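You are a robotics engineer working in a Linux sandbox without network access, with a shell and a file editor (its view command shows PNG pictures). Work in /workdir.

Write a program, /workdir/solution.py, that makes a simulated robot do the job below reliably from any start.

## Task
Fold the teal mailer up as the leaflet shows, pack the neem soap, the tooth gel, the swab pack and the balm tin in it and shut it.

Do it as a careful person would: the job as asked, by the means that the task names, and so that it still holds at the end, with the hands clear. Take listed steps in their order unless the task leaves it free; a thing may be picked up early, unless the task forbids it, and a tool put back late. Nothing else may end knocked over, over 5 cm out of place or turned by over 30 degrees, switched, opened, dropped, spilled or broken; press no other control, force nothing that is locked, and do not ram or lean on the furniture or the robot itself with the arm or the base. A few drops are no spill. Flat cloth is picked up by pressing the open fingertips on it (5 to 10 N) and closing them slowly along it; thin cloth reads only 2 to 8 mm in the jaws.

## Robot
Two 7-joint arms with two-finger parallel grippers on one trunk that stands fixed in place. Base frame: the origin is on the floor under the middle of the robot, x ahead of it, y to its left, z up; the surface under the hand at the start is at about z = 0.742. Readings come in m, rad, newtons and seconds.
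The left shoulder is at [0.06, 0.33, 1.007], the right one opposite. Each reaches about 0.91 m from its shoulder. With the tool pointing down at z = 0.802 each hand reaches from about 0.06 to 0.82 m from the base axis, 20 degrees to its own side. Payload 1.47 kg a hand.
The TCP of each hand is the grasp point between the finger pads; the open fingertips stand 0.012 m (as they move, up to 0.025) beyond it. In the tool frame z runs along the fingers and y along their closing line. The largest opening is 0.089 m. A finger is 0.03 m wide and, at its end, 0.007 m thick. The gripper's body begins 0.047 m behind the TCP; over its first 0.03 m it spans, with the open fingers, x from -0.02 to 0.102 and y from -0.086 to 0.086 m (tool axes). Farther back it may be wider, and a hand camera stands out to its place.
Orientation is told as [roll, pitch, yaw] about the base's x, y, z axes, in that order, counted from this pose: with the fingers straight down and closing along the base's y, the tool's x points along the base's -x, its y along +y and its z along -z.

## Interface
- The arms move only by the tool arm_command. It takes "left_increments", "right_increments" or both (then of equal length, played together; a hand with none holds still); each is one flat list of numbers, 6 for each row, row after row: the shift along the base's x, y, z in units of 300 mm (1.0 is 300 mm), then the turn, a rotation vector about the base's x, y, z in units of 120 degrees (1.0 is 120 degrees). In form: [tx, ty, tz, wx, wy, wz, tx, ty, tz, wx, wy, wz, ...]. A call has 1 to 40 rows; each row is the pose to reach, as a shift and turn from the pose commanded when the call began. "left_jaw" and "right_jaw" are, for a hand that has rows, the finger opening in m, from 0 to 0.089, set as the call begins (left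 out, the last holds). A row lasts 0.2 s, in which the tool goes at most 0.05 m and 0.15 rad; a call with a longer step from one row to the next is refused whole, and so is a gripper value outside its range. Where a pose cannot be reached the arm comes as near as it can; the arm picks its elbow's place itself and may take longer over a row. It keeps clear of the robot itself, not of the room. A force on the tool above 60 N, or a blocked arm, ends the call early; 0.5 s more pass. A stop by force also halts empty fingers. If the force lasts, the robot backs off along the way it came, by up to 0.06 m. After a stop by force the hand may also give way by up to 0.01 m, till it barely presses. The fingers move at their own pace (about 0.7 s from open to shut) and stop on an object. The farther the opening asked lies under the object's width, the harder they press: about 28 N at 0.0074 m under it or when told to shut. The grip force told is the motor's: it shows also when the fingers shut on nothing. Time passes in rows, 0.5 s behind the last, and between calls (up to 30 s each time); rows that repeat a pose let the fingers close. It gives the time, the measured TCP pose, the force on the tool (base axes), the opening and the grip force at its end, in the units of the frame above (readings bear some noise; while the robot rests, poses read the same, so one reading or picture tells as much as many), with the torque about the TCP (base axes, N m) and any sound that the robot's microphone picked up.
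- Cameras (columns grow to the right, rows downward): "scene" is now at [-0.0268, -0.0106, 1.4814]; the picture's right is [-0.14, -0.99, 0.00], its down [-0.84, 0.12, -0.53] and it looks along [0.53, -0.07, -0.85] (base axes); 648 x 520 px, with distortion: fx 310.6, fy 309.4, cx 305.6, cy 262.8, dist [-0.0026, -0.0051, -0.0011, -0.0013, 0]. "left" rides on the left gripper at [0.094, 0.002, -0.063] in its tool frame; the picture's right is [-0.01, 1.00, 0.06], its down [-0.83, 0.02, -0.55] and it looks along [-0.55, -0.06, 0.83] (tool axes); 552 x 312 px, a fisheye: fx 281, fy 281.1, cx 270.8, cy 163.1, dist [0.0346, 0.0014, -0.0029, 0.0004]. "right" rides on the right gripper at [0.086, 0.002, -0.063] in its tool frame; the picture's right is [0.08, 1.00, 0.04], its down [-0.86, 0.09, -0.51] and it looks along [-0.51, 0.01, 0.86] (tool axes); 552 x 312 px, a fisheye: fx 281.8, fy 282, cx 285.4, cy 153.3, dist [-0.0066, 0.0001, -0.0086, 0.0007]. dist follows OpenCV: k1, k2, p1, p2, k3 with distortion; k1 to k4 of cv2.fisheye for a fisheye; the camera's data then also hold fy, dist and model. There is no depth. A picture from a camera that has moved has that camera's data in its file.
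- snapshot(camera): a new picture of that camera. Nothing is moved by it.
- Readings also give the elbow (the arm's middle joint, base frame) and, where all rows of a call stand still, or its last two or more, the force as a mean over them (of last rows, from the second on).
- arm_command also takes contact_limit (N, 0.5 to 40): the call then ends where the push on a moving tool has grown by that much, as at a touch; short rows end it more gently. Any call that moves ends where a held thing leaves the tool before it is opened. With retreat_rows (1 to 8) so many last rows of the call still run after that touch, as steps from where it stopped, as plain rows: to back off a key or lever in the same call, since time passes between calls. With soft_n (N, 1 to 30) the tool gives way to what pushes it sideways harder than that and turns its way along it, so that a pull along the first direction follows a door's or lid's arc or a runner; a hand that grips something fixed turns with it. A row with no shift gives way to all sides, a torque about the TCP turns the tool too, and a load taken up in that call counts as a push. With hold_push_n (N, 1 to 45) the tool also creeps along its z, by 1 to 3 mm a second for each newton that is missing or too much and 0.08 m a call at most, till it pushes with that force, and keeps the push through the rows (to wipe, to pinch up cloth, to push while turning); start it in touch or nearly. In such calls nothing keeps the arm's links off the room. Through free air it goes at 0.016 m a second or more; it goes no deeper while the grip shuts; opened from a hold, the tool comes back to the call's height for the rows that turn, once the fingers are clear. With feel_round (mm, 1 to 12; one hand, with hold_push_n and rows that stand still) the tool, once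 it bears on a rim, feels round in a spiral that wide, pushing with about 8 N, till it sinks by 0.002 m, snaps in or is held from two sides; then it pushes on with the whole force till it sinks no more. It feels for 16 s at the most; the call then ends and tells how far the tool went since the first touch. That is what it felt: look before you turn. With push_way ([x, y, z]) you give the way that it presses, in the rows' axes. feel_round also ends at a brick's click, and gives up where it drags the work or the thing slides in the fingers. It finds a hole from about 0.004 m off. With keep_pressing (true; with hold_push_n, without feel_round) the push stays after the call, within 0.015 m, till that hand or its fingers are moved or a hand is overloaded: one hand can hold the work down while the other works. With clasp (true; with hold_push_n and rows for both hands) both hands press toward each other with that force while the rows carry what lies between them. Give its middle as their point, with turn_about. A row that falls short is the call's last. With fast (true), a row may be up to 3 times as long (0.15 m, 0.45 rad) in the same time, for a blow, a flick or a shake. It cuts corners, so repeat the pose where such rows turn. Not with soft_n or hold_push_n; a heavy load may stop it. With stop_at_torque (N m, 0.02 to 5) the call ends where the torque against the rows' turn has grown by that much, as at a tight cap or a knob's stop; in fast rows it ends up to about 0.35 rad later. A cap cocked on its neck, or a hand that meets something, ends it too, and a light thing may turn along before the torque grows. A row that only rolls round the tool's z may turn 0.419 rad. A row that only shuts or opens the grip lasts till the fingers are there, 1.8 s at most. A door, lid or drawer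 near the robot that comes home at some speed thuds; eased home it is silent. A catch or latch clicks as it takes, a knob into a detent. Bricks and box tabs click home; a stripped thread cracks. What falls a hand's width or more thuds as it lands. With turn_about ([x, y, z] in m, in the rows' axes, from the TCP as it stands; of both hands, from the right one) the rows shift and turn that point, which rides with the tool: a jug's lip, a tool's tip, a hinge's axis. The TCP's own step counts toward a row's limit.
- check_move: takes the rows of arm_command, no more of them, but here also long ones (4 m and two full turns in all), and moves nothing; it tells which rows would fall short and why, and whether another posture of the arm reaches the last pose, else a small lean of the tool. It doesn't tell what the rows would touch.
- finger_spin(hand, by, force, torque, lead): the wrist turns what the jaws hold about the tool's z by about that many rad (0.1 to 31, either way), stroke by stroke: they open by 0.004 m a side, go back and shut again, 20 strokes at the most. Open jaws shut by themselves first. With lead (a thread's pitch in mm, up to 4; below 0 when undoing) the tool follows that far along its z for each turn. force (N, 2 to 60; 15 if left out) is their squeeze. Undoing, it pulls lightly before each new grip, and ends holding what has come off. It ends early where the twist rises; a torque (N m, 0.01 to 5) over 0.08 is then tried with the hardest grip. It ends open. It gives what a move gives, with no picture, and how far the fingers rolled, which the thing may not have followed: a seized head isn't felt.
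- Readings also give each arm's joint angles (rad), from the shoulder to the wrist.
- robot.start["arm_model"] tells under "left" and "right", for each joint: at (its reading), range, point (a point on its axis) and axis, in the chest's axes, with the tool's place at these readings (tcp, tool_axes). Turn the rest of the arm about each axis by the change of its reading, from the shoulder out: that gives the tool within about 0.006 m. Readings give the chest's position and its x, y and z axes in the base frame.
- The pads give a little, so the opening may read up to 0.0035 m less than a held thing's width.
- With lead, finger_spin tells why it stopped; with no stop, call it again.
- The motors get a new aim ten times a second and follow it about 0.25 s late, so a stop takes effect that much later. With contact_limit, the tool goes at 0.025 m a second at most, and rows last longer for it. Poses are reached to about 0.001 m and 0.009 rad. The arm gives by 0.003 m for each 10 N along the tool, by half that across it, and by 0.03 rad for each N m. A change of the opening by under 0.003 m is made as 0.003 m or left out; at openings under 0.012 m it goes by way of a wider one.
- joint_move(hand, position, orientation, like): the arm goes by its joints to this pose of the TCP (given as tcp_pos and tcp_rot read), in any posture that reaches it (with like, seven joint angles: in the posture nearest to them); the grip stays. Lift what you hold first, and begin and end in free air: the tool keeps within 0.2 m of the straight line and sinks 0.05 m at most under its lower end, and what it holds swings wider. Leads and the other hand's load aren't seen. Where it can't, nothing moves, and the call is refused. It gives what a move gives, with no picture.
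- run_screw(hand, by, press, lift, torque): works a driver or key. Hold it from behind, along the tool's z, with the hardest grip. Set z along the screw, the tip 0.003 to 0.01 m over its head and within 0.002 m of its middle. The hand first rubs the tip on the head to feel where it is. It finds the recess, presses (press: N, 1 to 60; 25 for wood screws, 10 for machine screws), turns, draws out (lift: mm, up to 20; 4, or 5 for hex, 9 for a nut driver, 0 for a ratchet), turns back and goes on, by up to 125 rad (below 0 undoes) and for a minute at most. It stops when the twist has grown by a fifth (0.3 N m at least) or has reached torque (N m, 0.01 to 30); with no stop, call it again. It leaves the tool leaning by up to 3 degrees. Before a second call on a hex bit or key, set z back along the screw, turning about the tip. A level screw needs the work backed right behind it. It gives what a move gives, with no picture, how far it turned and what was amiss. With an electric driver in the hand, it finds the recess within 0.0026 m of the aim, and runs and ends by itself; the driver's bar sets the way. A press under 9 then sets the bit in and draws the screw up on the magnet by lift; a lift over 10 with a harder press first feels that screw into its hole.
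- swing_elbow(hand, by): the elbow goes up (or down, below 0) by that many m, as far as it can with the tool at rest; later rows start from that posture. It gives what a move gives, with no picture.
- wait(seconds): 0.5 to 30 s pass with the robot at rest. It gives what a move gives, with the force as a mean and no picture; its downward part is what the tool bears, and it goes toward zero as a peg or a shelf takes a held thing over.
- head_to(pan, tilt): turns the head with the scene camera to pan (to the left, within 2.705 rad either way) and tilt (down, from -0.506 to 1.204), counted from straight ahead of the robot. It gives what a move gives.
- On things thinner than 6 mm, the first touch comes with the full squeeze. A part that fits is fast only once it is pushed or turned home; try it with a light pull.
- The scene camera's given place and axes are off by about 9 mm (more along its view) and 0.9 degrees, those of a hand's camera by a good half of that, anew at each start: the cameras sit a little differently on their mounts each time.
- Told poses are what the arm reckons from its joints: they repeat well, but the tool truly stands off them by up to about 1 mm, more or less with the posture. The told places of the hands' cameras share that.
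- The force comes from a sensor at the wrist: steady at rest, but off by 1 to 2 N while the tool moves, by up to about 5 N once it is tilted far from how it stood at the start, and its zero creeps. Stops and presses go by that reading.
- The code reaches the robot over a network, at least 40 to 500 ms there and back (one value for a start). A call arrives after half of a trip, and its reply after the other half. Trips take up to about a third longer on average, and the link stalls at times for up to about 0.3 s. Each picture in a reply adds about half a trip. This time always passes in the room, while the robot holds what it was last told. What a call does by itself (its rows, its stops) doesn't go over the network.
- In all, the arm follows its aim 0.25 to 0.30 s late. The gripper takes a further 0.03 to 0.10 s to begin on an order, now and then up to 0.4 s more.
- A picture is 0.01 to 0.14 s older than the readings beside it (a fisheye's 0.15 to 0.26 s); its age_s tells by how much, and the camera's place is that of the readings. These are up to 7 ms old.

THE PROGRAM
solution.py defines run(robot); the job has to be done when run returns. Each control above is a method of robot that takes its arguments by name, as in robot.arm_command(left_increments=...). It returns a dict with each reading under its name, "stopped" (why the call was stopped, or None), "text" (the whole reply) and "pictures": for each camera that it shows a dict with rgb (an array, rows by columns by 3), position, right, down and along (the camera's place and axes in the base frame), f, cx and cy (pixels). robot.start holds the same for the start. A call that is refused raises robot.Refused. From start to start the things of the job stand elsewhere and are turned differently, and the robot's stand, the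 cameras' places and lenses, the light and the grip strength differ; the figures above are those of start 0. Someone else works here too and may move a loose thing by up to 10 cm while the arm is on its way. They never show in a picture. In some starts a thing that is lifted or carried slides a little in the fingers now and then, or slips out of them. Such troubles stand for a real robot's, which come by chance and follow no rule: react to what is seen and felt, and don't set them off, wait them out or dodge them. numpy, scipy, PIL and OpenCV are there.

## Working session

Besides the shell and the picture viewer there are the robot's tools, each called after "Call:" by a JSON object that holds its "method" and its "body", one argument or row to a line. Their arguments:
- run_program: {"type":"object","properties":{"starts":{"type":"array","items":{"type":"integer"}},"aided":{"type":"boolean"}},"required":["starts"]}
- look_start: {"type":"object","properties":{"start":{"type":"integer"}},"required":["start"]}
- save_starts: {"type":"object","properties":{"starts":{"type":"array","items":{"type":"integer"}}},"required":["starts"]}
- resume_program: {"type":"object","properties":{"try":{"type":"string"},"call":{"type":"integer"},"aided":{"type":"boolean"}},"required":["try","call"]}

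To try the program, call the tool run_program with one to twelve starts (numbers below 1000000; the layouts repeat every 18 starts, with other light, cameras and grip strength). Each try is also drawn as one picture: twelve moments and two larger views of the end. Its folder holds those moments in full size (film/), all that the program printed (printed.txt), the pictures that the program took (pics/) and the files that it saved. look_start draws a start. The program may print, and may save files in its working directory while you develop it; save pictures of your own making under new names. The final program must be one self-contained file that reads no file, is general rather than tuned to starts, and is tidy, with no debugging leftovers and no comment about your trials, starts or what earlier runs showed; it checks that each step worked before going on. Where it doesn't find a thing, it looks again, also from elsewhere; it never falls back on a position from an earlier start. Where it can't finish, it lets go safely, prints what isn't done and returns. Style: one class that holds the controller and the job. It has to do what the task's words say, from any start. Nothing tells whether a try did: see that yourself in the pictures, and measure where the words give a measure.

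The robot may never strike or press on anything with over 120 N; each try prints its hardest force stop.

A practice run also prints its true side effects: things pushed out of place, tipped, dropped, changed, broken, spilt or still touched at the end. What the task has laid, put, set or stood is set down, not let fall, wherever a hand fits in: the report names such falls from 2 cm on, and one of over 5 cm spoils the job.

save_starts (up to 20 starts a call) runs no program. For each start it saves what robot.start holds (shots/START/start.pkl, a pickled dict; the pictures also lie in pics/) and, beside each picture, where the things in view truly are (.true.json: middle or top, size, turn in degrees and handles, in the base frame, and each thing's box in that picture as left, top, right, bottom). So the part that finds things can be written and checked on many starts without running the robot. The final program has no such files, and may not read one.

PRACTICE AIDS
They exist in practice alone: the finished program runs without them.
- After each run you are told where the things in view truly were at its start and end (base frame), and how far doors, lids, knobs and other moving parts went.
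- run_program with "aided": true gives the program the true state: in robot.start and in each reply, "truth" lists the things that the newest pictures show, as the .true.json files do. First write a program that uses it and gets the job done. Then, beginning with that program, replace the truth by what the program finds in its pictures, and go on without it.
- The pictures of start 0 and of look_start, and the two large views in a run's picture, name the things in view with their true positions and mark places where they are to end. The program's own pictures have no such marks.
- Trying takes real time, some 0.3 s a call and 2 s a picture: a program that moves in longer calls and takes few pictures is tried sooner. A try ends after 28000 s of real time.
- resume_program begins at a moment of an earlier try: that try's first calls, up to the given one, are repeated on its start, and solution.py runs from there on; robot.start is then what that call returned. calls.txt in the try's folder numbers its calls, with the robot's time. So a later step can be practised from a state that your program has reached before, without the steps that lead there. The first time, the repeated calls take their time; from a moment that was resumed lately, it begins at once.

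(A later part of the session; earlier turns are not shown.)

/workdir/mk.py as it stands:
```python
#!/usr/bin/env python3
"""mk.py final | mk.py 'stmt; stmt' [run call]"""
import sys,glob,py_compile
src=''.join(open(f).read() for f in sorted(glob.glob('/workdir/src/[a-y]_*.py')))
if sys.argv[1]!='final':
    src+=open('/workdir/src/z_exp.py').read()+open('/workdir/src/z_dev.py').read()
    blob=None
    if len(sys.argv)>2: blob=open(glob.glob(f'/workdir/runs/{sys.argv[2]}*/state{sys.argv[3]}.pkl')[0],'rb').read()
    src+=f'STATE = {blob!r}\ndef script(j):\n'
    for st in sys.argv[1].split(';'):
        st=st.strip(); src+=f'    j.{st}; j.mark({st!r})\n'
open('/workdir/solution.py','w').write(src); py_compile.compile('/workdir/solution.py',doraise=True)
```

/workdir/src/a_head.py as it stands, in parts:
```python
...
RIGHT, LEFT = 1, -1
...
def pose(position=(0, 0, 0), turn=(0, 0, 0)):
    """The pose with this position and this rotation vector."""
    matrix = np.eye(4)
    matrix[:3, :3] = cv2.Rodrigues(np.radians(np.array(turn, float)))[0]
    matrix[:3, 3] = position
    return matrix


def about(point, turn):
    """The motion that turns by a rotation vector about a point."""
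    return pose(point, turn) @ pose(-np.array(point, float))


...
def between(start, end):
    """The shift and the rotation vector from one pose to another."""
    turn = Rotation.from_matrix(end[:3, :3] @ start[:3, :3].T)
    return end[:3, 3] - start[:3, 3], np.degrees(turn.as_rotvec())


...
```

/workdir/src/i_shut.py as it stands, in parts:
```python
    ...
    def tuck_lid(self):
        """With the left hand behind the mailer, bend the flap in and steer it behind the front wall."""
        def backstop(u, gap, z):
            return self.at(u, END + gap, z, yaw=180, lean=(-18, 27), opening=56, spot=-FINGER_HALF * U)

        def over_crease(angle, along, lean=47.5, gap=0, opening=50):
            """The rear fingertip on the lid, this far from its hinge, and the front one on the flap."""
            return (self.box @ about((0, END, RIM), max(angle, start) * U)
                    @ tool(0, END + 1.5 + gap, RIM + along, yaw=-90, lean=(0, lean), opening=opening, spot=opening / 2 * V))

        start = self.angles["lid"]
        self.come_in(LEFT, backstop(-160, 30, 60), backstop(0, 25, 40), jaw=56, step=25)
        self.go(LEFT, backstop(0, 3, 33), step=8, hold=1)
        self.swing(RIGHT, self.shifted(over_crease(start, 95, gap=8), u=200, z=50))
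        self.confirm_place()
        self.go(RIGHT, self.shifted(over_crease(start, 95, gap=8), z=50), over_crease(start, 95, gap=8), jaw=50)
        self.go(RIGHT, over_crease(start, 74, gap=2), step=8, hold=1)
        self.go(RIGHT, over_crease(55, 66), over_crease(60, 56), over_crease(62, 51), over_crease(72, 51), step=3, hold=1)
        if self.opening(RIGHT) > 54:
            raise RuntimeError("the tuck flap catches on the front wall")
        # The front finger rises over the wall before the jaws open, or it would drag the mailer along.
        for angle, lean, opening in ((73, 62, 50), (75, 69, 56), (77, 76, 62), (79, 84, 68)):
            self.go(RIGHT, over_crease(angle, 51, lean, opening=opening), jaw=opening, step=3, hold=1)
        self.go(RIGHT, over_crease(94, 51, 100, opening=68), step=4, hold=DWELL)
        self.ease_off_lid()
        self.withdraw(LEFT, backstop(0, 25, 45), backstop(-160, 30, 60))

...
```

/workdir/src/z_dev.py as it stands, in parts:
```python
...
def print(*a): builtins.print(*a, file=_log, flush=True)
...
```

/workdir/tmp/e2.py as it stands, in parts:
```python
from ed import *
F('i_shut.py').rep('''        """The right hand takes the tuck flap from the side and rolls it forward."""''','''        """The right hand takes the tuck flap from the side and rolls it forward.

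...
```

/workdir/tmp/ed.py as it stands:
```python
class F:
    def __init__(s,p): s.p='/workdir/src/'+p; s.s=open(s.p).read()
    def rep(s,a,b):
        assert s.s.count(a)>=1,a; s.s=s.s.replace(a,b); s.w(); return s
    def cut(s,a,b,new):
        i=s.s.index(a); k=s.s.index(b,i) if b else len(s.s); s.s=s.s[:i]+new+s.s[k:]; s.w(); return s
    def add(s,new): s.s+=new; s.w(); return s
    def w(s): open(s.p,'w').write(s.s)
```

Call:
{"method": "resume_program", "body": {
  "try": "076_start310",
  "call": 607,
  "aided": true
}}

```text
start 310: the program ran to its end; ended at 1167 s after 28 calls; force stops 0; side effects: none; picture: runs/078_start310/film.png
truly, at the start (base frame, m): teal mailer middle [0.47, 0.182, 0.736], turned -113.0 degrees; neem soap middle [0.35, 0.383, 0.744], turned 89.0 degrees; teal mailer inside top [0.474, 0.181, 0.738], turned -113.0 degrees; tooth gel middle [0.529, 0.421, 0.745], turned -54.0 degrees; swab pack middle [0.599, -0.207, 0.744], turned -73.0 degrees; balm tin middle [0.551, -0.117, 0.744], turned -9.0 degrees; teal mailer right inner wall middle [0.401, 0.018, 0.736], turned to 0.0 degrees (shut 90.0, open 0.0); teal mailer right back ear middle [0.494, 0.045, 0.736], turned to 0.0 degrees (shut 90.0, open 0.0); teal mailer right wall top middle [0.411, 0.043, 0.736], turned to 0.0 degrees (shut 90.0, open 0.0); teal mailer right outer wall middle [0.422, 0.069, 0.736], turned to 0.0 degrees (shut 90.0, open 0.0); teal mailer right lid wing middle [0.571, 0.026, 0.736], turned to 0.0 degrees (shut 90.0, open 0.0); teal mailer right front ear middle [0.355, 0.104, 0.736], turned to -0.0 degrees (shut 90.0, open 0.0); teal mailer left front ear middle [0.446, 0.32, 0.736], turned to -0.0 degrees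 (shut 90.0, open 0.0); teal mailer back wall middle [0.541, 0.152, 0.736], turned to -0.0 degrees (shut 90.0, open 0.0); teal mailer left inner wall middle [0.54, 0.346, 0.736], turned to 0.0 degrees (shut 90.0, open 0.0); teal mailer left wall top middle [0.529, 0.321, 0.736], turned to 0.0 degrees (shut 90.0, open 0.0)
truly, at the end (base frame, m): teal mailer middle [0.474, -0.004, 0.736], turned -81.0 degrees; tooth gel middle [0.454, 0.023, 0.748], turned -85.0 degrees; balm tin middle [0.467, -0.058, 0.747], turned 105.0 degrees; teal mailer left wall top middle [0.459, 0.09, 0.785], turned to 92.4 degrees (shut 90.0, open 0.0); teal mailer right wall top middle [0.488, -0.098, 0.785], turned to 92.5 degrees (shut 90.0, open 0.0); teal mailer left lid wing middle [0.46, 0.082, 0.803], turned to 91.1 degrees (shut 90.0, open 0.0); teal mailer right lid wing middle [0.486, -0.09, 0.803], turned to 90.8 degrees (shut 90.0, open 0.0); teal mailer left outer wall middle [0.459, 0.094, 0.761], turned to 89.4 degrees (shut 90.0, open 0.0); teal mailer right outer wall middle [0.489, -0.101, 0.761], turned to 89.4 degrees (shut 90.0, open 0.0); teal mailer tuck flap middle [0.424, -0.012, 0.84], turned to 53.8 degrees (shut 90.0, open 0.0); teal mailer lid middle [0.484, -0.002, 0.816], turned to 51.8 degrees (shut 90.0, open 0.0); teal mailer back wall middle [0.525, 0.004, 0.761], turned to 91.2 degrees (shut 90.0, open 0.0); teal mailer front wall middle [0.422, -0.012, 0.761], turned to 90.6 degrees (shut 90.0, open 0.0); leaflet middle [0.859, 0.106, 0.868], turned -81.0 degrees
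truly, parts that move: teal mailer right inner wall turns from 90 (shut) to 0 (open) degrees: 0 at the start, 0 to 109.5 on the way, 86.7 at the end; teal mailer right back ear turns from 90 (shut) to 0 (open) degrees: 0 at the start, -40.7 to 157.1 on the way, 89.5 at the end; teal mailer right wall top turns from 90 (shut) to 0 (open) degrees: 0 at the start, 0 to 98.4 on the way, 92.5 at the end; teal mailer right outer wall turns from 90 (shut) to 0 (open) degrees: 0 at the start, 0 to 90.6 on the way, 89.4 at the end; teal mailer right lid wing turns from 90 (shut) to 0 (open) degrees: 0 at the start, 0 to 153.7 on the way, 90.8 at the end; teal mailer right front ear turns from 90 (shut) to 0 (open) degrees: -0 at the start, -27.9 to 152.5 on the way, 89.4 at the end; teal mailer left front ear turns from 90 (shut) to 0 (open) degrees: -0 at the start, -27.9 to 154.4 on the way, 89.4 at the end; teal mailer back wall turns from 90 (shut) to 0 (open) degrees: -0 at the start, -0 to 151.6 on the way, 91.2 at the end
```

```bash
cd /workdir; G=1 ./lx 078_start310 607 700 210; echo; G=1 ./lx 070_start22 0 999 200 | grep -A16 -m1 "tuck_lid" | tail -12; sed -n 150,170p runs/076_start306/calls.txt | tr '\n' ' '
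```

```text
608 inspect joint R[235,-0,121]w68 M[4,3,1]y4t0 neem[-42,29,12]y0t0 toot[-28,-18,13]y-2t0 swab[43,32,12]y0t0 balm[51,-17,12]y6t0 Lbe=90 Liw=87 Low=89 Lwg=91 Lwt=92 Rfe=89 Riw=87 Row=89 Rwg=91 Rwt=92
609 inspect joint L[-233,-0,120]w56 Rbe=90
610 inspect L[-240,0,124]w88 R[241,-0,123]w88 
  locate 613 [473.1  -4] 4.5 err [ 0.1 -0] 0.5 [90, 53, 53] BW=91 FW=91 LID=52 TUCK=53
614 tuck_lid joint L[-233,5,130]w88 
615 tuck_lid L[0,90,33]w56 
616 tuck_lid L[0,68,26]w56 
617 tuck_lid joint R[199,-43,173]w88 
  locate 618 [472.4  -4] 4.7 86 err [ 0.4 -0] -0.3 [90] 
619 tuck_lid R[-0,-42,113]w50 
620 tuck_lid R[-0,-29,95]w50 LID=57 TUCK=64
621 tuck_lid L[-1,74,28]F[-1,7,0]w57g2 R[-2,-24,59]F[1,-11,8]w52g6 M[-3,7,1]y2t0 LID=77 TUCK=86
622 tuck_lid R[0,-22,62]F[1,-5,2]w51g2 M[-1,6,1]y4t0 LID=74 TUCK=88
623 tuck_lid L[0,70,27]F[-1,2,0]w57g1 R[-0,-25,62]F[1,-2,1]w56g1 M[-1,4,1]y4t0 LID=76 TUCK=74
624 tuck_lid R[-0,-27,64]F[0,0,2]w62 M[0,2,1]y4t0 toot[-30,-15,13]y-4t0 TUCK=63
625 tuck_lid L[0,69,26]w56 R[-0,-30,65]F[-1,1,2]w68g1 TUCK=60
626 tuck_lid R[-0,-29,56]F[1,2,7]w70g2 LID=85 TUCK=54
627 ease_off_lid R[0,-32,80]w68 LID=63
628 ease_off_lid R[229,0,125]w68 LID=52
629 tuck_lid L[-230,0,122]w56 
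630 inspect joint R[234,-0,122]w68 
631 inspect joint L[-232,-0,120]w56 
632 inspect L[-241,-0,124]w88 R[241,-0,124]w89 
  locate 635 [474.1  -4] 8.9 err [ 0.1 -0] -0.1 [90, 53, 53] 
FAILED the lid does not stay shut ['  File "solution.py", line 1648, in run', '         ~~~~~~^^^', "    j.shut_lid(); j.mark('shut_lid()')", '  File "solution.py", line 1469, in shut_lid']
## end call 635 t=1166

604 tuck_lid R[-0,-36,121]w50 
605 tuck_lid R[0,-25,102]F[1,-1,2]w50g1 LID=51 TUCK=64
606 tuck_lid L[-0,72,26]F[-1,4,1]w56 R[-1,-20,61]F[2,-7,9]w52g3 M[-1,4,1]y2t0 BW=90 LID=73 TUCK=104
607 tuck_lid R[0,-20,63]F[2,-2,3]w51g2 LID=72 TUCK=101
608 tuck_lid L[1,69,25]w56 R[0,-23,63]F[1,1,3]w56g1 M[0,0,1]y3t0 
609 tuck_lid R[-0,-27,64]F[1,1,3]w63g1 LID=74
610 tuck_lid R[-0,-30,65]F[1,0,3]w68g1 M[0,-2,1]y3t0 toot[-29,-20,13]y-1t0 LID=77 TUCK=99
611 tuck_lid R[-0,-32,53]F[1,0,4]w68g1 LID=92 TUCK=88
612 ease_off_lid R[0,-31,80]w68 
613 ease_off_lid R[229,0,125]w68 
614 tuck_lid L[-230,0,121]w56 
615 inspect joint R[234,-0,122]w68 
150 251.0 s arm_command 151 251.0 s snapshot 152 253.3 s arm_command 153 256.1 s arm_command 154 257.9 s arm_command 155 257.9 s snapshot 156 259.4 s arm_command 157 261.4 s arm_command 158 263.5 s joint_move 159 266.1 s arm_command 160 268.4 s arm_command 161 270.2 s arm_command 162 272.0 s arm_command 163 273.7 s arm_command 164 276.5 s arm_command 165 279.9 s arm_command 166 282.9 s arm_command 167 285.5 s arm_command 168 287.9 s joint_move 169 289.8 s joint_move 170 291.6 s arm_command 
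```

```bash
cd /workdir/tmp && python3 - <<'E'
from ed import F
F('i_shut.py').rep('''        self.go(RIGHT, over_crease(55, 66), over_crease(60, 56), over_crease(62, 51), over_crease(72, 51), step=3, hold=1)
''','''        self.go(RIGHT, over_crease(start, 54), over_crease(62, 51), over_crease(72, 51), step=3, hold=1)
''')
F('z_exp.py').add('''    slow = False
    def go(self, s, *path, **how):
        if self.slow and how.get('step') == 3 and len(path) > 1:
            for g in path:
                a = self.aim[s]; sh, tu = between(a, g)
                for t in (1 / 3, 2 / 3, 1): super().go(s, pose(sh * t) @ about(a[:3, 3], tu * t) @ a, **how)
        else: return super().go(s, *path, **how)
''')
E
cd ..; ./mk.py 'tray(607, wings=89, flap=60, lid=2); __setattr__("slow", True); shut_lid()' 077_start310 33; python3 - <<'E'
import glob,os
for r in ('076_start310','076_start309','076_start306'):
    c=[int(l.split()[0]) for l in open(f'runs/{r}/calls.txt') if 'snapshot' in l]
    p=sorted(os.path.basename(f)[:5] for f in glob.glob(f'runs/{r}/pics/*.png'))[3:]
    print(r,len(c),len(p),[(a,b) for a,b in zip(p,c) if a[:3] in {'076_start310':('607','629'),'076_start309':('498',),'076_start306':('152','164','167','171','178','182')}[r]])
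E
```

```text
076_start310 144 144 [('607_l', 568), ('629_l', 590)]
076_start309 102 102 [('498_s', 459)]
076_start306 116 116 [('152_s', 127), ('164_s', 137), ('167_s', 140), ('171_s', 144), ('178_s', 151), ('182_s', 155)]
```

Call:
{"method": "resume_program", "body": {
  "try": "076_start310",
  "call": 607,
  "aided": true
}}

```text
start 310: the program ran to its end; ended at 1175 s after 36 calls; force stops 0; side effects: none; picture: runs/079_start310/film.png
truly, at the start (base frame, m): teal mailer middle [0.47, 0.182, 0.736], turned -113.0 degrees; neem soap middle [0.35, 0.383, 0.744], turned 89.0 degrees; teal mailer inside top [0.474, 0.181, 0.738], turned -113.0 degrees; tooth gel middle [0.529, 0.421, 0.745], turned -54.0 degrees; swab pack middle [0.599, -0.207, 0.744], turned -73.0 degrees; balm tin middle [0.551, -0.117, 0.744], turned -9.0 degrees; teal mailer right inner wall middle [0.401, 0.018, 0.736], turned to 0.0 degrees (shut 90.0, open 0.0); teal mailer right back ear middle [0.494, 0.045, 0.736], turned to 0.0 degrees (shut 90.0, open 0.0); teal mailer right wall top middle [0.411, 0.043, 0.736], turned to 0.0 degrees (shut 90.0, open 0.0); teal mailer right outer wall middle [0.422, 0.069, 0.736], turned to 0.0 degrees (shut 90.0, open 0.0); teal mailer right lid wing middle [0.571, 0.026, 0.736], turned to 0.0 degrees (shut 90.0, open 0.0); teal mailer right front ear middle [0.355, 0.104, 0.736], turned to -0.0 degrees (shut 90.0, open 0.0); teal mailer left front ear middle [0.446, 0.32, 0.736], turned to -0.0 degrees (shut 90.0, open 0.0); teal mailer back wall middle [0.541, 0.152, 0.736], turned to -0.0 degrees (shut 90.0, open 0.0); teal mailer left inner wall middle [0.54, 0.346, 0.736], turned to 0.0 degrees (shut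 90.0, open 0.0); teal mailer left wall top middle [0.529, 0.321, 0.736], turned to 0.0 degrees (shut 90.0, open 0.0)
truly, at the end (base frame, m): teal mailer middle [0.474, -0.004, 0.736], turned -82.0 degrees; tooth gel middle [0.454, 0.023, 0.748], turned -85.0 degrees; balm tin middle [0.468, -0.058, 0.747], turned 105.0 degrees; teal mailer left wall top middle [0.46, 0.091, 0.785], turned to 92.4 degrees (shut 90.0, open 0.0); teal mailer left lid wing middle [0.461, 0.082, 0.803], turned to 91.1 degrees (shut 90.0, open 0.0); teal mailer right wall top middle [0.488, -0.098, 0.785], turned to 92.5 degrees (shut 90.0, open 0.0); teal mailer right lid wing middle [0.486, -0.09, 0.803], turned to 90.8 degrees (shut 90.0, open 0.0); teal mailer left outer wall middle [0.46, 0.094, 0.761], turned to 89.4 degrees (shut 90.0, open 0.0); teal mailer right outer wall middle [0.489, -0.101, 0.761], turned to 89.4 degrees (shut 90.0, open 0.0); teal mailer tuck flap middle [0.425, -0.011, 0.84], turned to 54.3 degrees (shut 90.0, open 0.0); teal mailer lid middle [0.485, -0.002, 0.816], turned to 51.7 degrees (shut 90.0, open 0.0); teal mailer back wall middle [0.525, 0.004, 0.761], turned to 91.2 degrees (shut 90.0, open 0.0); teal mailer front wall middle [0.422, -0.011, 0.761], turned to 90.6 degrees (shut 90.0, open 0.0); leaflet middle [0.859, 0.106, 0.868], turned -81.0 degrees
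truly, parts that move: teal mailer right inner wall turns from 90 (shut) to 0 (open) degrees: 0 at the start, 0 to 86.7 on the way, 86.7 at the end; teal mailer right back ear turns from 90 (shut) to 0 (open) degrees: 0 at the start, 0 to 0 on the way, 0 at the end; teal mailer right wall top turns from 90 (shut) to 0 (open) degrees: 0 at the start, 0 to 92.5 on the way, 92.5 at the end; teal mailer right outer wall turns from 90 (shut) to 0 (open) degrees: 0 at the start, 0 to 89.4 on the way, 89.4 at the end; teal mailer right lid wing turns from 90 (shut) to 0 (open) degrees: 0 at the start, 0 to 90.8 on the way, 90.8 at the end; teal mailer right front ear turns from 90 (shut) to 0 (open) degrees: -0 at the start, -0 to -0 on the way, -0 at the end; teal mailer left front ear turns from 90 (shut) to 0 (open) degrees: -0 at the start, -0 to -0 on the way, -0 at the end; teal mailer back wall turns from 90 (shut) to 0 (open) degrees: -0 at the start, -0 to 91.6 on the way, 91.2 at the end
```

```bash
cd /workdir; G=1 ./lx 079_start310 619 700 170 | grep -v inspect
```

```text
619 tuck_lid R[-0,-43,112]w50 
620 tuck_lid R[0,-29,95]w50g1 LID=57 TUCK=65
621 tuck_lid R[-0,-25,91]F[0,-2,2]w50g1 LID=60 TUCK=70
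622 tuck_lid R[0,-21,86]F[0,-4,2]w51g3 LID=63 TUCK=79
623 tuck_lid L[-0,71,26]F[0,5,-1]w56 R[-0,-17,82]F[0,-6,3]w51g3 M[-1,2,4]y2t3 toot[-29,-16,16]y-3t3 balm[51,-15,16]y6t3 LID=68 TUCK=88
624 tuck_lid R[-1,-17,78]F[1,-6,2]w51g3 BW=90 LID=71 TUCK=90
625 tuck_lid R[-0,-19,73]F[1,-7,3]w52g4 M[-2,4,1]y3t0 toot[-28,-16,13]y-3t0 balm[53,-15,12]y6t0 
626 tuck_lid R[-1,-20,70]F[1,-9,5]w52g5 LID=74 TUCK=87
627 tuck_lid R[-1,-21,66]F[2,-9,6]w52g5 LID=77 TUCK=84
628 tuck_lid L[-2,73,27]F[-1,7,0]w57g1 R[-1,-22,63]F[2,-11,8]w52g6 M[-3,6,1]y3t0 TUCK=82
629 tuck_lid R[-2,-24,59]F[1,-12,10]w52g6 BW=91
630 tuck_lid R[-0,-22,62]F[1,-5,2]w51g3 LID=74 TUCK=88
631 tuck_lid L[-0,70,27]F[-1,3,0]w57g1 R[0,-24,62]F[1,-2,1]w56g1 M[-2,3,1]y5t0 LID=76 TUCK=76
632 tuck_lid R[-0,-27,63]F[0,0,2]w62g1 TUCK=63
633 tuck_lid L[0,68,26]w56 R[0,-30,65]F[1,1,2]w68 TUCK=60
634 tuck_lid R[-0,-29,56]F[1,2,6]w69g2 M[-2,1,1]y5t0 LID=85 TUCK=54
635 ease_off_lid R[0,-32,80]w68 LID=63
636 ease_off_lid R[230,0,126]w68 LID=52
637 tuck_lid L[-231,1,123]w56 
  locate 643 [474.4  -4. ] 8.6 err [ 0.4 -0. ] 0.6 [90, 53, 54] 
FAILED the lid does not stay shut ['  File "solution.py", line 1655, in run', '         ~~~~~~^^^', "    j.shut_lid(); j.mark('shut_lid()')", '  File "solution.py", line 
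## end call 643 t=1175
```

```bash
cd /workdir && cat src/i_shut.py
```

```text
    # ------------------------------------------------------------------ the lid

    def fold_flap(self):
        """The right hand takes the tuck flap from the side and rolls it forward.

        It is not overbent: its spring against the front wall is what keeps the lid shut.
        """
        def grip(angle, u=68):
            return self.box @ about(crease, angle * U) @ tool(u, crease[1], crease[2] + 34, yaw=90, lean=(89, 0))

        self.inspect({"flap": 2, "lid": 2}, {"flap": 30, "lid": 2}, {"flap": 60, "lid": 2})
        crease, start = apply(self.panel_poses(np.eye(4), self.angles)["flap"], (0, FLAP[0][1], 0)), int(self.angles["flap"])
        self.take_front(LEFT)
        self.go(RIGHT, pose(70 * Z) @ self.aim[RIGHT], jaw=40)
        self.swing(RIGHT, grip(start, 230))
        self.go(RIGHT, grip(start, 110))
        self.reach(RIGHT, grip(start))
        self.go(RIGHT, jaw=0, hold=3)
        if not 1 < self.opening(RIGHT) < 2 * BOARD:
            raise RuntimeError("the tuck flap is not in the jaws")
        self.go(RIGHT, *map(grip, range(start, 106, 5)), hold=DWELL)
        self.go(RIGHT, *map(grip, range(95, 55, -5)))
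        self.go(RIGHT, jaw=30, hold=2)
        self.go(RIGHT, grip(60, 230))
        self.leave_front(LEFT)
        self.inspect({"flap": 60, "lid": 2}, {"flap": 2, "lid": 2})
        if self.angles["flap"] < 45:
            raise RuntimeError("the tuck flap does not stay folded")

    def fold_wing(self, s):
        """Push a wing round with one finger, then pinch it against the lid."""
        def fingers(u, ahead, opening=40):
            return (self.box @ about((0, END, RIM), tilt * U)
                    @ tool(s * u, END - ahead + opening / 2, 104, yaw=-90 * s, lean=(89 * s, 0), opening=opening))

        def arc(angle):
            c, n = cos_sin(angle)
            return fingers(WING[0][0] + 34 * c + 1.5 * n, 34 * n - 1.5 * c - FINGER_TIP)

        tilt = self.angles["lid"] * (self.angles["lid"] > 7)
        self.take_front(-s, lean=35 + tilt)
        self.come_in(s, fingers(160, -30), fingers(121, -25), jaw=40)
        self.go(s, *map(arc, range(10, 91, 10)), step=10, hold=1)
        self.go(s, fingers(72, 28), fingers(60, 21), fingers(46, 18), step=5, hold=1)
        # The jaws close before the hand follows: a wing that is let spring back jams between them.
        for u, opening in ((44, 33), (42, 27), (40, self.pinch)):
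            self.go(s, jaw=opening, hold=1)
            self.go(s, fingers(u, self.pinch - 2, opening))
        jammed = self.opening(s) > self.pinch + 2.5
        self.go(s, hold=0 if jammed else DWELL)
        self.go(s, fingers(46, 58, 62), jaw=62, step=5, hold=2)
        self.withdraw(s, fingers(135, 58, 62))
        self.leave_front(-s)
        self.inspect({("wing", s): 89}, {("wing", s): 45}, {("wing", s): 2})
        if jammed or self.angles["wing", s] < 78:
            raise RuntimeError(f"the {HANDS[s]} wing does not stay folded")

    def recentre(self):
        """If the mailer has strayed, slide it back to the bench between both hands."""
        def flank(s, gap):
            return self.at(s * (SIDE + 1.5 + gap), 0, 35, yaw=-90 * s, lean=(62 * s, 0), opening=60, spot=FINGER_HALF * U)

        if not self.has_strayed():
            return
        for s in HANDS:
            self.come_in(s, flank(s, 60), jaw=60)
        self.confirm_place()
        self.move({s: [flank(s, 12)] for s in HANDS})
        self.move({s: [flank(s, 0)] for s in HANDS}, step=4)
        self.box = self.bench()
        self.move({s: [flank(s, 0)] for s in HANDS}, step=8, hold=1)
        self.move({s: [flank(s, 60), self.lookout(s)] for s in HANDS})
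        self.inspect({"lid": self.angles["lid"]})

    def on_lid(self, angle, radius=LID - 1.5):
        """The upright right hand on the lid when that is folded by this angle."""
        c, n = cos_sin(angle)
        return self.at(0, END - 2.5 - radius * n, RIM + radius * c, opening=40)

    def over_lid(self):
        self.go(RIGHT, pose(100 * Z) @ self.aim[RIGHT], jaw=40)
        self.swing(RIGHT, self.shifted(self.on_lid(0, 170), u=150))
        self.locate()
        self.go(RIGHT, self.on_lid(0, 170))

    def lower_lid(self):
        """Break the lid's crease, pressing on its top edge so that the mailer is not shoved; False if a wing catches."""
        start = 5 * int(max(self.angles["lid"], 0) / 5)
        self.over_lid()
        self.go(RIGHT, self.on_lid(start, 125))
        self.go(RIGHT, self.on_lid(start), step=5, hold=1)
        free = not self.go(RIGHT, *map(self.on_lid, range(start + 5, 81, 5)), touch=12)
        if free:
            self.go(RIGHT, hold=DWELL)
            self.go(RIGHT, *map(self.on_lid, range(70, 29, -10)))
        self.go(RIGHT, self.on_lid(30, 150), self.shifted(self.on_lid(30, 150), u=200))
        return free

    def ease_off_lid(self):
        """A lid that is let go suddenly jumps open."""
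        self.go(RIGHT, pose(28 * Z) @ self.aim[RIGHT], step=1)
        self.withdraw(RIGHT, pose(62 * Z) @ self.aim[RIGHT])

    def tuck_lid(self):
        """With the left hand behind the mailer, bend the flap in and steer it behind the front wall."""
        def backstop(u, gap, z):
            return self.at(u, END + gap, z, yaw=180, lean=(-18, 27), opening=56, spot=-FINGER_HALF * U)

        def over_crease(angle, along, lean=47.5, gap=0, opening=50):
            """The rear fingertip on the lid, this far from its hinge, and the front one on the flap."""
            return (self.box @ about((0, END, RIM), max(angle, start) * U)
                    @ tool(0, END + 1.5 + gap, RIM + along, yaw=-90, lean=(0, lean), opening=opening, spot=opening / 2 * V))

        start = self.angles["lid"]
        self.come_in(LEFT, backstop(-160, 30, 60), backstop(0, 25, 40), jaw=56, step=25)
        self.go(LEFT, backstop(0, 3, 33), step=8, hold=1)
        self.swing(RIGHT, self.shifted(over_crease(start, 95, gap=8), u=200, z=50))
        self.confirm_place()
        self.go(RIGHT, self.shifted(over_crease(start, 95, gap=8), z=50), over_crease(start, 95, gap=8), jaw=50)
        self.go(RIGHT, over_crease(start, 74, gap=2), step=8, hold=1)
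        self.go(RIGHT, over_crease(start, 54), over_crease(62, 51), over_crease(72, 51), step=3, hold=1)
        if self.opening(RIGHT) > 54:
            raise RuntimeError("the tuck flap catches on the front wall")
        # The front finger rises over the wall before the jaws open, or it would drag the mailer along.
        for angle, lean, opening in ((73, 62, 50), (75, 69, 56), (77, 76, 62), (79, 84, 68)):
            self.go(RIGHT, over_crease(angle, 51, lean, opening=opening), jaw=opening, step=3, hold=1)
        self.go(RIGHT, over_crease(94, 51, 100, opening=68), step=4, hold=DWELL)
        self.ease_off_lid()
        self.withdraw(LEFT, backstop(0, 25, 45), backstop(-160, 30, 60))

    def press_lid(self):
        self.over_lid()
        self.go(RIGHT, pose(65 * Z) @ self.on_lid(90, 76))
        self.go(RIGHT, pose(-12 * Z) @ self.on_lid(90, 76), step=3, touch=8)
        self.go(RIGHT, hold=DWELL)
        if self.fingertips(RIGHT)[2] > self.table + RIM + 4:
            raise RuntimeError("the lid does not go down all the way")
        self.ease_off_lid()

    def side_view(self, s):
        """The pose in which a hand's camera hangs low and sees the lid in profile."""
        return self.at(210 * s, 0, 115, yaw=90 * s, lean=(50 * s, 0))

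    def shut_lid(self):
        states = [{"lid": angle, "flap": 62} for angle in (2, 18, 30, 40, 48, 56)]
        states += [{"lid": 72, "flap": 101}, {"lid": 81, "flap": 96}, {"lid": 91, "flap": 88}]
        self.inspect(*states)
        if self.angles["lid"] < 38:
            self.recentre()
            if not self.lower_lid():
                self.inspect(*states)
                for s in HANDS if self.angles["lid"] < 26 else ():
                    self.pinch -= 0.75
                    self.fold_wing(s)
                raise RuntimeError("a wing caught on its wall")
            self.inspect(*states)
        if 38 <= self.angles["lid"] < 66:
            self.recentre()
            self.tuck_lid()
            self.inspect(*states)
        if self.angles["lid"] >= 66:
            self.press_lid()
            self.inspect(*states, view=self.side_view)
        if self.angles["lid"] < 85:
            raise RuntimeError("the lid does not stay shut")
```

```bash
cd /workdir && cat src/z_exp.py src/z_dev.py mk.py && cat lx && ls
```

```text
class Exp:
    def crush(self, s, seq, hold=2):
        for w in seq:
            self.go(s, jaw=w, hold=hold)
            print(f'>> cmd {w} open {self.opening(s):.2f} force {self.reading[HANDS[s] + "_grip_force"]:.2f} t {self.reading["clock"]:.1f}', 'crack' in self.reading['text'])
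    def resync(self, n):
        self.n = n; self.aim = {s: pose(-self.sag[s] * Z) @ self.measured(s) for s in HANDS}
    def pause(self, n=3):
        for _ in range(n): self.call("wait", seconds=10)
    def displace(self, k):
        r = np.random.default_rng(int(self.table * 1000) + k); a = r.uniform(0, 360); b = self.bench()
        d = 60 * cos_sin(a)
        if b[0, 3] + d[1] < self.edge(0) + 60: d[1] = -d[1]
        g = b @ pose((*d, 0), r.uniform(-12, 12) * Z); print('DISPLACE', d, heading(g))
        self.bench = lambda: g
        self.take_front(LEFT); self.leave_front(LEFT); del self.bench; self.box = b
    def tray(self, n, **more):
        self.resync(n)
        for k in self.angles:
            if k not in ('floor', 'lid', 'flap', ('wing', 1), ('wing', -1)): self.angles[k] = 90
        if 'wings' in more: self.angles.update({('wing', s): more['wings'] for s in HANDS}); del more['wings']
        self.angles.update(more); self.box = self.bench()
    slow = False
    def go(self, s, *path, **how):
        if self.slow and how.get('step') == 3 and len(path) > 1:
            for g in path:
                a = self.aim[s]; sh, tu = between(a, g)
                for t in (1 / 3, 2 / 3, 1): super().go(s, pose(sh * t) @ about(a[:3, 3], tu * t) @ a, **how)
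        else: return super().go(s, *path, **how)

# ---- dev
import pickle, builtins, traceback, os, sys
np.set_printoptions(precision=1, suppress=True, linewidth=200)
_log = open('log.txt', 'w')
def print(*a): builtins.print(*a, file=_log, flush=True)
SH = {'front wall': 'FW', 'back wall': 'BW', 'lid': 'LID', 'tuck flap': 'TUCK', 'front ear': 'fe', 'back ear': 'be', 'outer wall': 'ow', 'wall top': 'wt', 'inner wall': 'iw', 'lid wing': 'wg'}
KEEP = ('sag', 'mounts', 'table', 'edge', 'box', 'angles', 'sizes', 'carrying', 'aim', 'packed', 'layout', 'aside', 'overbend', 'pinch', 'clicks')
class Dev(Exp, MailerJob):
    n = 0; truth = None; verbose = True
    def __init__(self, robot):
        super().__init__(robot); self.truth = robot.start.get('truth')
    def call(self, control, **kw):
        self.n += 1
        try: return super().call(control, **kw)
        finally:
            L = self.reading; self.truth = L.get('truth')
            fr = [f for f in traceback.extract_stack()[:-1] if f.name not in ('move', 'go', 'swing', 'call', 'stand_back', 'reach', 'withdraw', 'come_in')][-1]
            o = f'{self.n} {fr.name}:{fr.lineno} {control[:5]}'
            for s in (LEFT, RIGHT):
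                h = HANDS[s]; q = L[h + '_joint angles']
                if self.box is not None and (h + '_increments' in kw or kw.get('hand') == h or np.linalg.norm(np.array(L[h + '_wrist_force']) - self.__dict__.setdefault('f0', {}).get(s, 0)) > 3):
                    F = self.box[:3, :3].T @ np.array(L.get(h + '_mean force', L[h + '_wrist_force'])); self.__dict__.setdefault('f0', {})[s] = np.array(L[h + '_wrist_force'])
                    o += f' {h[0].upper()}{np.round(apply(np.linalg.inv(self.box), self.fingertips(s)), 1).tolist()}F{np.round(F).astype(int).tolist()}w{self.opening(s):.0f}g{L[h + "_grip_force"]:.0f}'.replace(', ', ',')
                if (h + '_increments' in kw or kw.get('hand') == h) and (q[3] > 2.82 or q[3] < 0.4 or max(abs(q[i]) for i in (0, 2, 4, 6)) > 2.95): o += f' NEAR{h[0]}' + '|'.join(f'{a:.1f}' for a in q)
            ex = [l for l in L['text'].splitlines() if not l.startswith(('clock', 'left_', 'right_', 'chest', 'head', 'left joints', 'right joints', 'stops so far'))]
            print(o, self.ang(), *[e[:60] for e in ex])
    def fresh(self, n, x):
        o = self.__dict__.setdefault('oldp', {})
        if n in o and abs(np.array(x) - o[n]).max() < 0.0015: return False
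        o[n] = x; return True
    def true_box(self):
        T = {t['name']: t for t in self.truth or []}; m = T.get('teal mailer')
        return m and pose((*(np.array(m['centre'][:2]) * 1000), self.table), m['yaw'] * Z)
    def ang(self):
        o = []; m = ''
        if self.box is None: return ''
        for t in self.truth or []:
            n = t['name']
            if 'centre' in t and 'now' not in t:
                p = apply(np.linalg.inv(self.box), np.array(t['centre']) * 1000); y = t['yaw'] + 90 - heading(self.box)
                if n == 'teal mailer': m = f"M{np.round(p).astype(int).tolist()}y{(y + 180) % 360 - 180:.0f}t{t['tilt']} ".replace(', ', ',') * self.fresh(n, [*p / 1000, y / 1000, t['tilt'] / 1000]) + m
                else:
                    if self.true_box() is not None: self.tb = self.true_box()
                    tb = self.__dict__.get('tb', self.box); p = apply(np.linalg.inv(tb), np.array(t['centre']) * 1000); y = t['yaw'] + 90 - heading(tb)
                if n != 'teal mailer' and abs(p[0]) < 150 and abs(p[1]) < 120 and self.angles['back'] and self.fresh(n, [*p / 2000, y / 2000, t['tilt'] / 3000]): m += f"{n[:4]}{np.round(p).astype(int).tolist()}y{(y + 90) % 180 - 90:.0f}t{t['tilt']} ".replace(', ', ',')
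            if 'now' in t:
                n = n[12:]; k = ''
                if n.startswith(('left', 'right')): k = n[0].upper(); n = n.split(' ', 1)[1]
                k += SH[n]; old = self.__dict__.setdefault('old', {})
                if abs(t['now'] - old.get(k, 0)) > 1.5: o.append(f"{k}={t['now']:.0f}"); old[k] = t['now']
        return m + ' '.join(sorted(o))
    def snap(self, name):
        self.n += 1; real = self.robot; outer = self
        class Tap:
            def snapshot(_, camera):
                r = real.snapshot(camera=camera); outer.truth = r.get('truth')
                pickle.dump(dict(pic=r['pictures'][camera], name=camera, truth=outer.truth, state=outer.state()), open(f's{outer.n:03d}_{camera}.pkl', 'wb'))
                return r
        self.robot = Tap()
        try: return super().snap(name)
        finally: self.robot = real
    def state(self): return {k: getattr(self, k) for k in KEEP + ('n',) if hasattr(self, k)}
    def mark(self, tag):
        pickle.dump(self.state(), open(f'state{self.n}.pkl', 'wb')); print(f'## {tag} call {self.n} t={self.reading["clock"]:.0f}')
    def attempt(self, step, *a):
        try: return super().attempt(step, *a)
        finally: self.mark(step.__name__ + ''.join(f' {x}' for x in a))
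    def let_go(self):
        print('LETGO', sys.exc_info()[1], [f'{f.name}:{f.lineno}' for f in traceback.extract_tb(sys.exc_info()[2])][1:])
        super().let_go()
    first = 0; last = None
    def plan(self): return super().plan()[self.first:self.last]
    def part(self, first=0, last=None):
        self.first, self.last = first, last; self.run()
    def restore(self, blob):
        self.__dict__.update(pickle.loads(blob))
        if isinstance(self.pinch, dict): self.pinch = 21.0
    def fit_mailer(self, shots, box, creases):
        r = super().fit_mailer(shots, box, creases); self.__dict__.setdefault('shares', []).append(round(r[2], 2)); return r
    def fit_good(self, shot, name, good, spread):
        r = super().fit_good(shot, name, good, spread)
        for t in self.truth or []:
            if t['name'] == name: print(f'  good {self.n} {name} err', apply(r[0], r[1] * Z / 2) - np.array(t['centre']) * 1000, f"{(heading(r[0]) - t['yaw']) % 180 - 90:.1f} t{t['tilt']}", 'size err', r[1] - np.array(t['size']) * 1000, f'share {r[2]:.2f}')
        return r
    def locate(self, *a, **k):
        self.shares = []
        try: return super().locate(*a, **k)
        finally:
            tb = self.true_box()
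            print(f'  locate {self.n}', self.box[:2, 3], f'{heading(self.box):.1f}', '/'.join(f'{x*100:.0f}' for x in self.shares), '' if tb is None else f'err {(self.box - tb)[:2, 3]} {heading(self.box) - heading(tb):.1f}', [round(self.angles[c]) for c in ('back', *(a[0] if a else ()))], self.ang())
    def calibrate(self, shots):
        sh = super().calibrate(shots); tb = self.true_box()
        z = [t['foot_top_z'][0] for t in self.truth or [] if 'foot_top_z' in t]
        print('  calib', sh, f'table {self.table:.1f}', z[:1], f'sag {self.sag[1]:.1f}', '' if tb is None else f'err {(self.box - tb)[:2, 3]} {heading(self.box) - heading(tb):.1f}')
def run(robot):
    j = Dev(robot)
    if STATE: j.restore(STATE)
    try: script(j)
    except RuntimeError as e: print('FAILED', e, traceback.format_exc().splitlines()[-9:-1:2])
    except Exception: print(traceback.format_exc())
    j.mark('end')
#!/usr/bin/env python3
"""mk.py final | mk.py 'stmt; stmt' [run call]"""
import sys,glob,py_compile
src=''.join(open(f).read() for f in sorted(glob.glob('/workdir/src/[a-y]_*.py')))
if sys.argv[1]!='final':
    src+=open('/workdir/src/z_exp.py').read()+open('/workdir/src/z_dev.py').read()
    blob=None
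    if len(sys.argv)>2: blob=open(glob.glob(f'/workdir/runs/{sys.argv[2]}*/state{sys.argv[3]}.pkl')[0],'rb').read()
    src+=f'STATE = {blob!r}\ndef script(j):\n'
    for st in sys.argv[1].split(';'):
        st=st.strip(); src+=f'    j.{st}; j.mark({st!r})\n'
open('/workdir/solution.py','w').write(src); py_compile.compile('/workdir/solution.py',doraise=True)
#!/bin/bash
# lx run from to [width]: log lines between two call numbers (G=1 keeps goods)
awk -v a=$2 -v b=$3 '/^[0-9]+ /{n=$1} n>=a&&n<=b' runs/$1/log.txt | sed -E 's/ M\[-?[0-2],-?[0-2],[0123]\]y-?[01]t0//; s/:[0-9]+ / /; s/ arm_c//; s/\.[0-9]([],])/\1/g; s/F\[-?[01],-?[01],-?[01]\]//g; s/g0//g; s, [0-9]+(/[0-9]+){2\,},,; s/stopped in row [0-9]+ \([a-z]+ hand\): the/STOP/' | if [ -z "$G" ]; then sed -E 's/ (toot|balm|neem|swab)\[[^ ]*//g'; else cat; fi | cut -c1-${4:-170}
__pycache__
dev
la
lf
lg
ls_
lx
mk.py
pics
runs
shots
solution.py
src
start0
tmp
```

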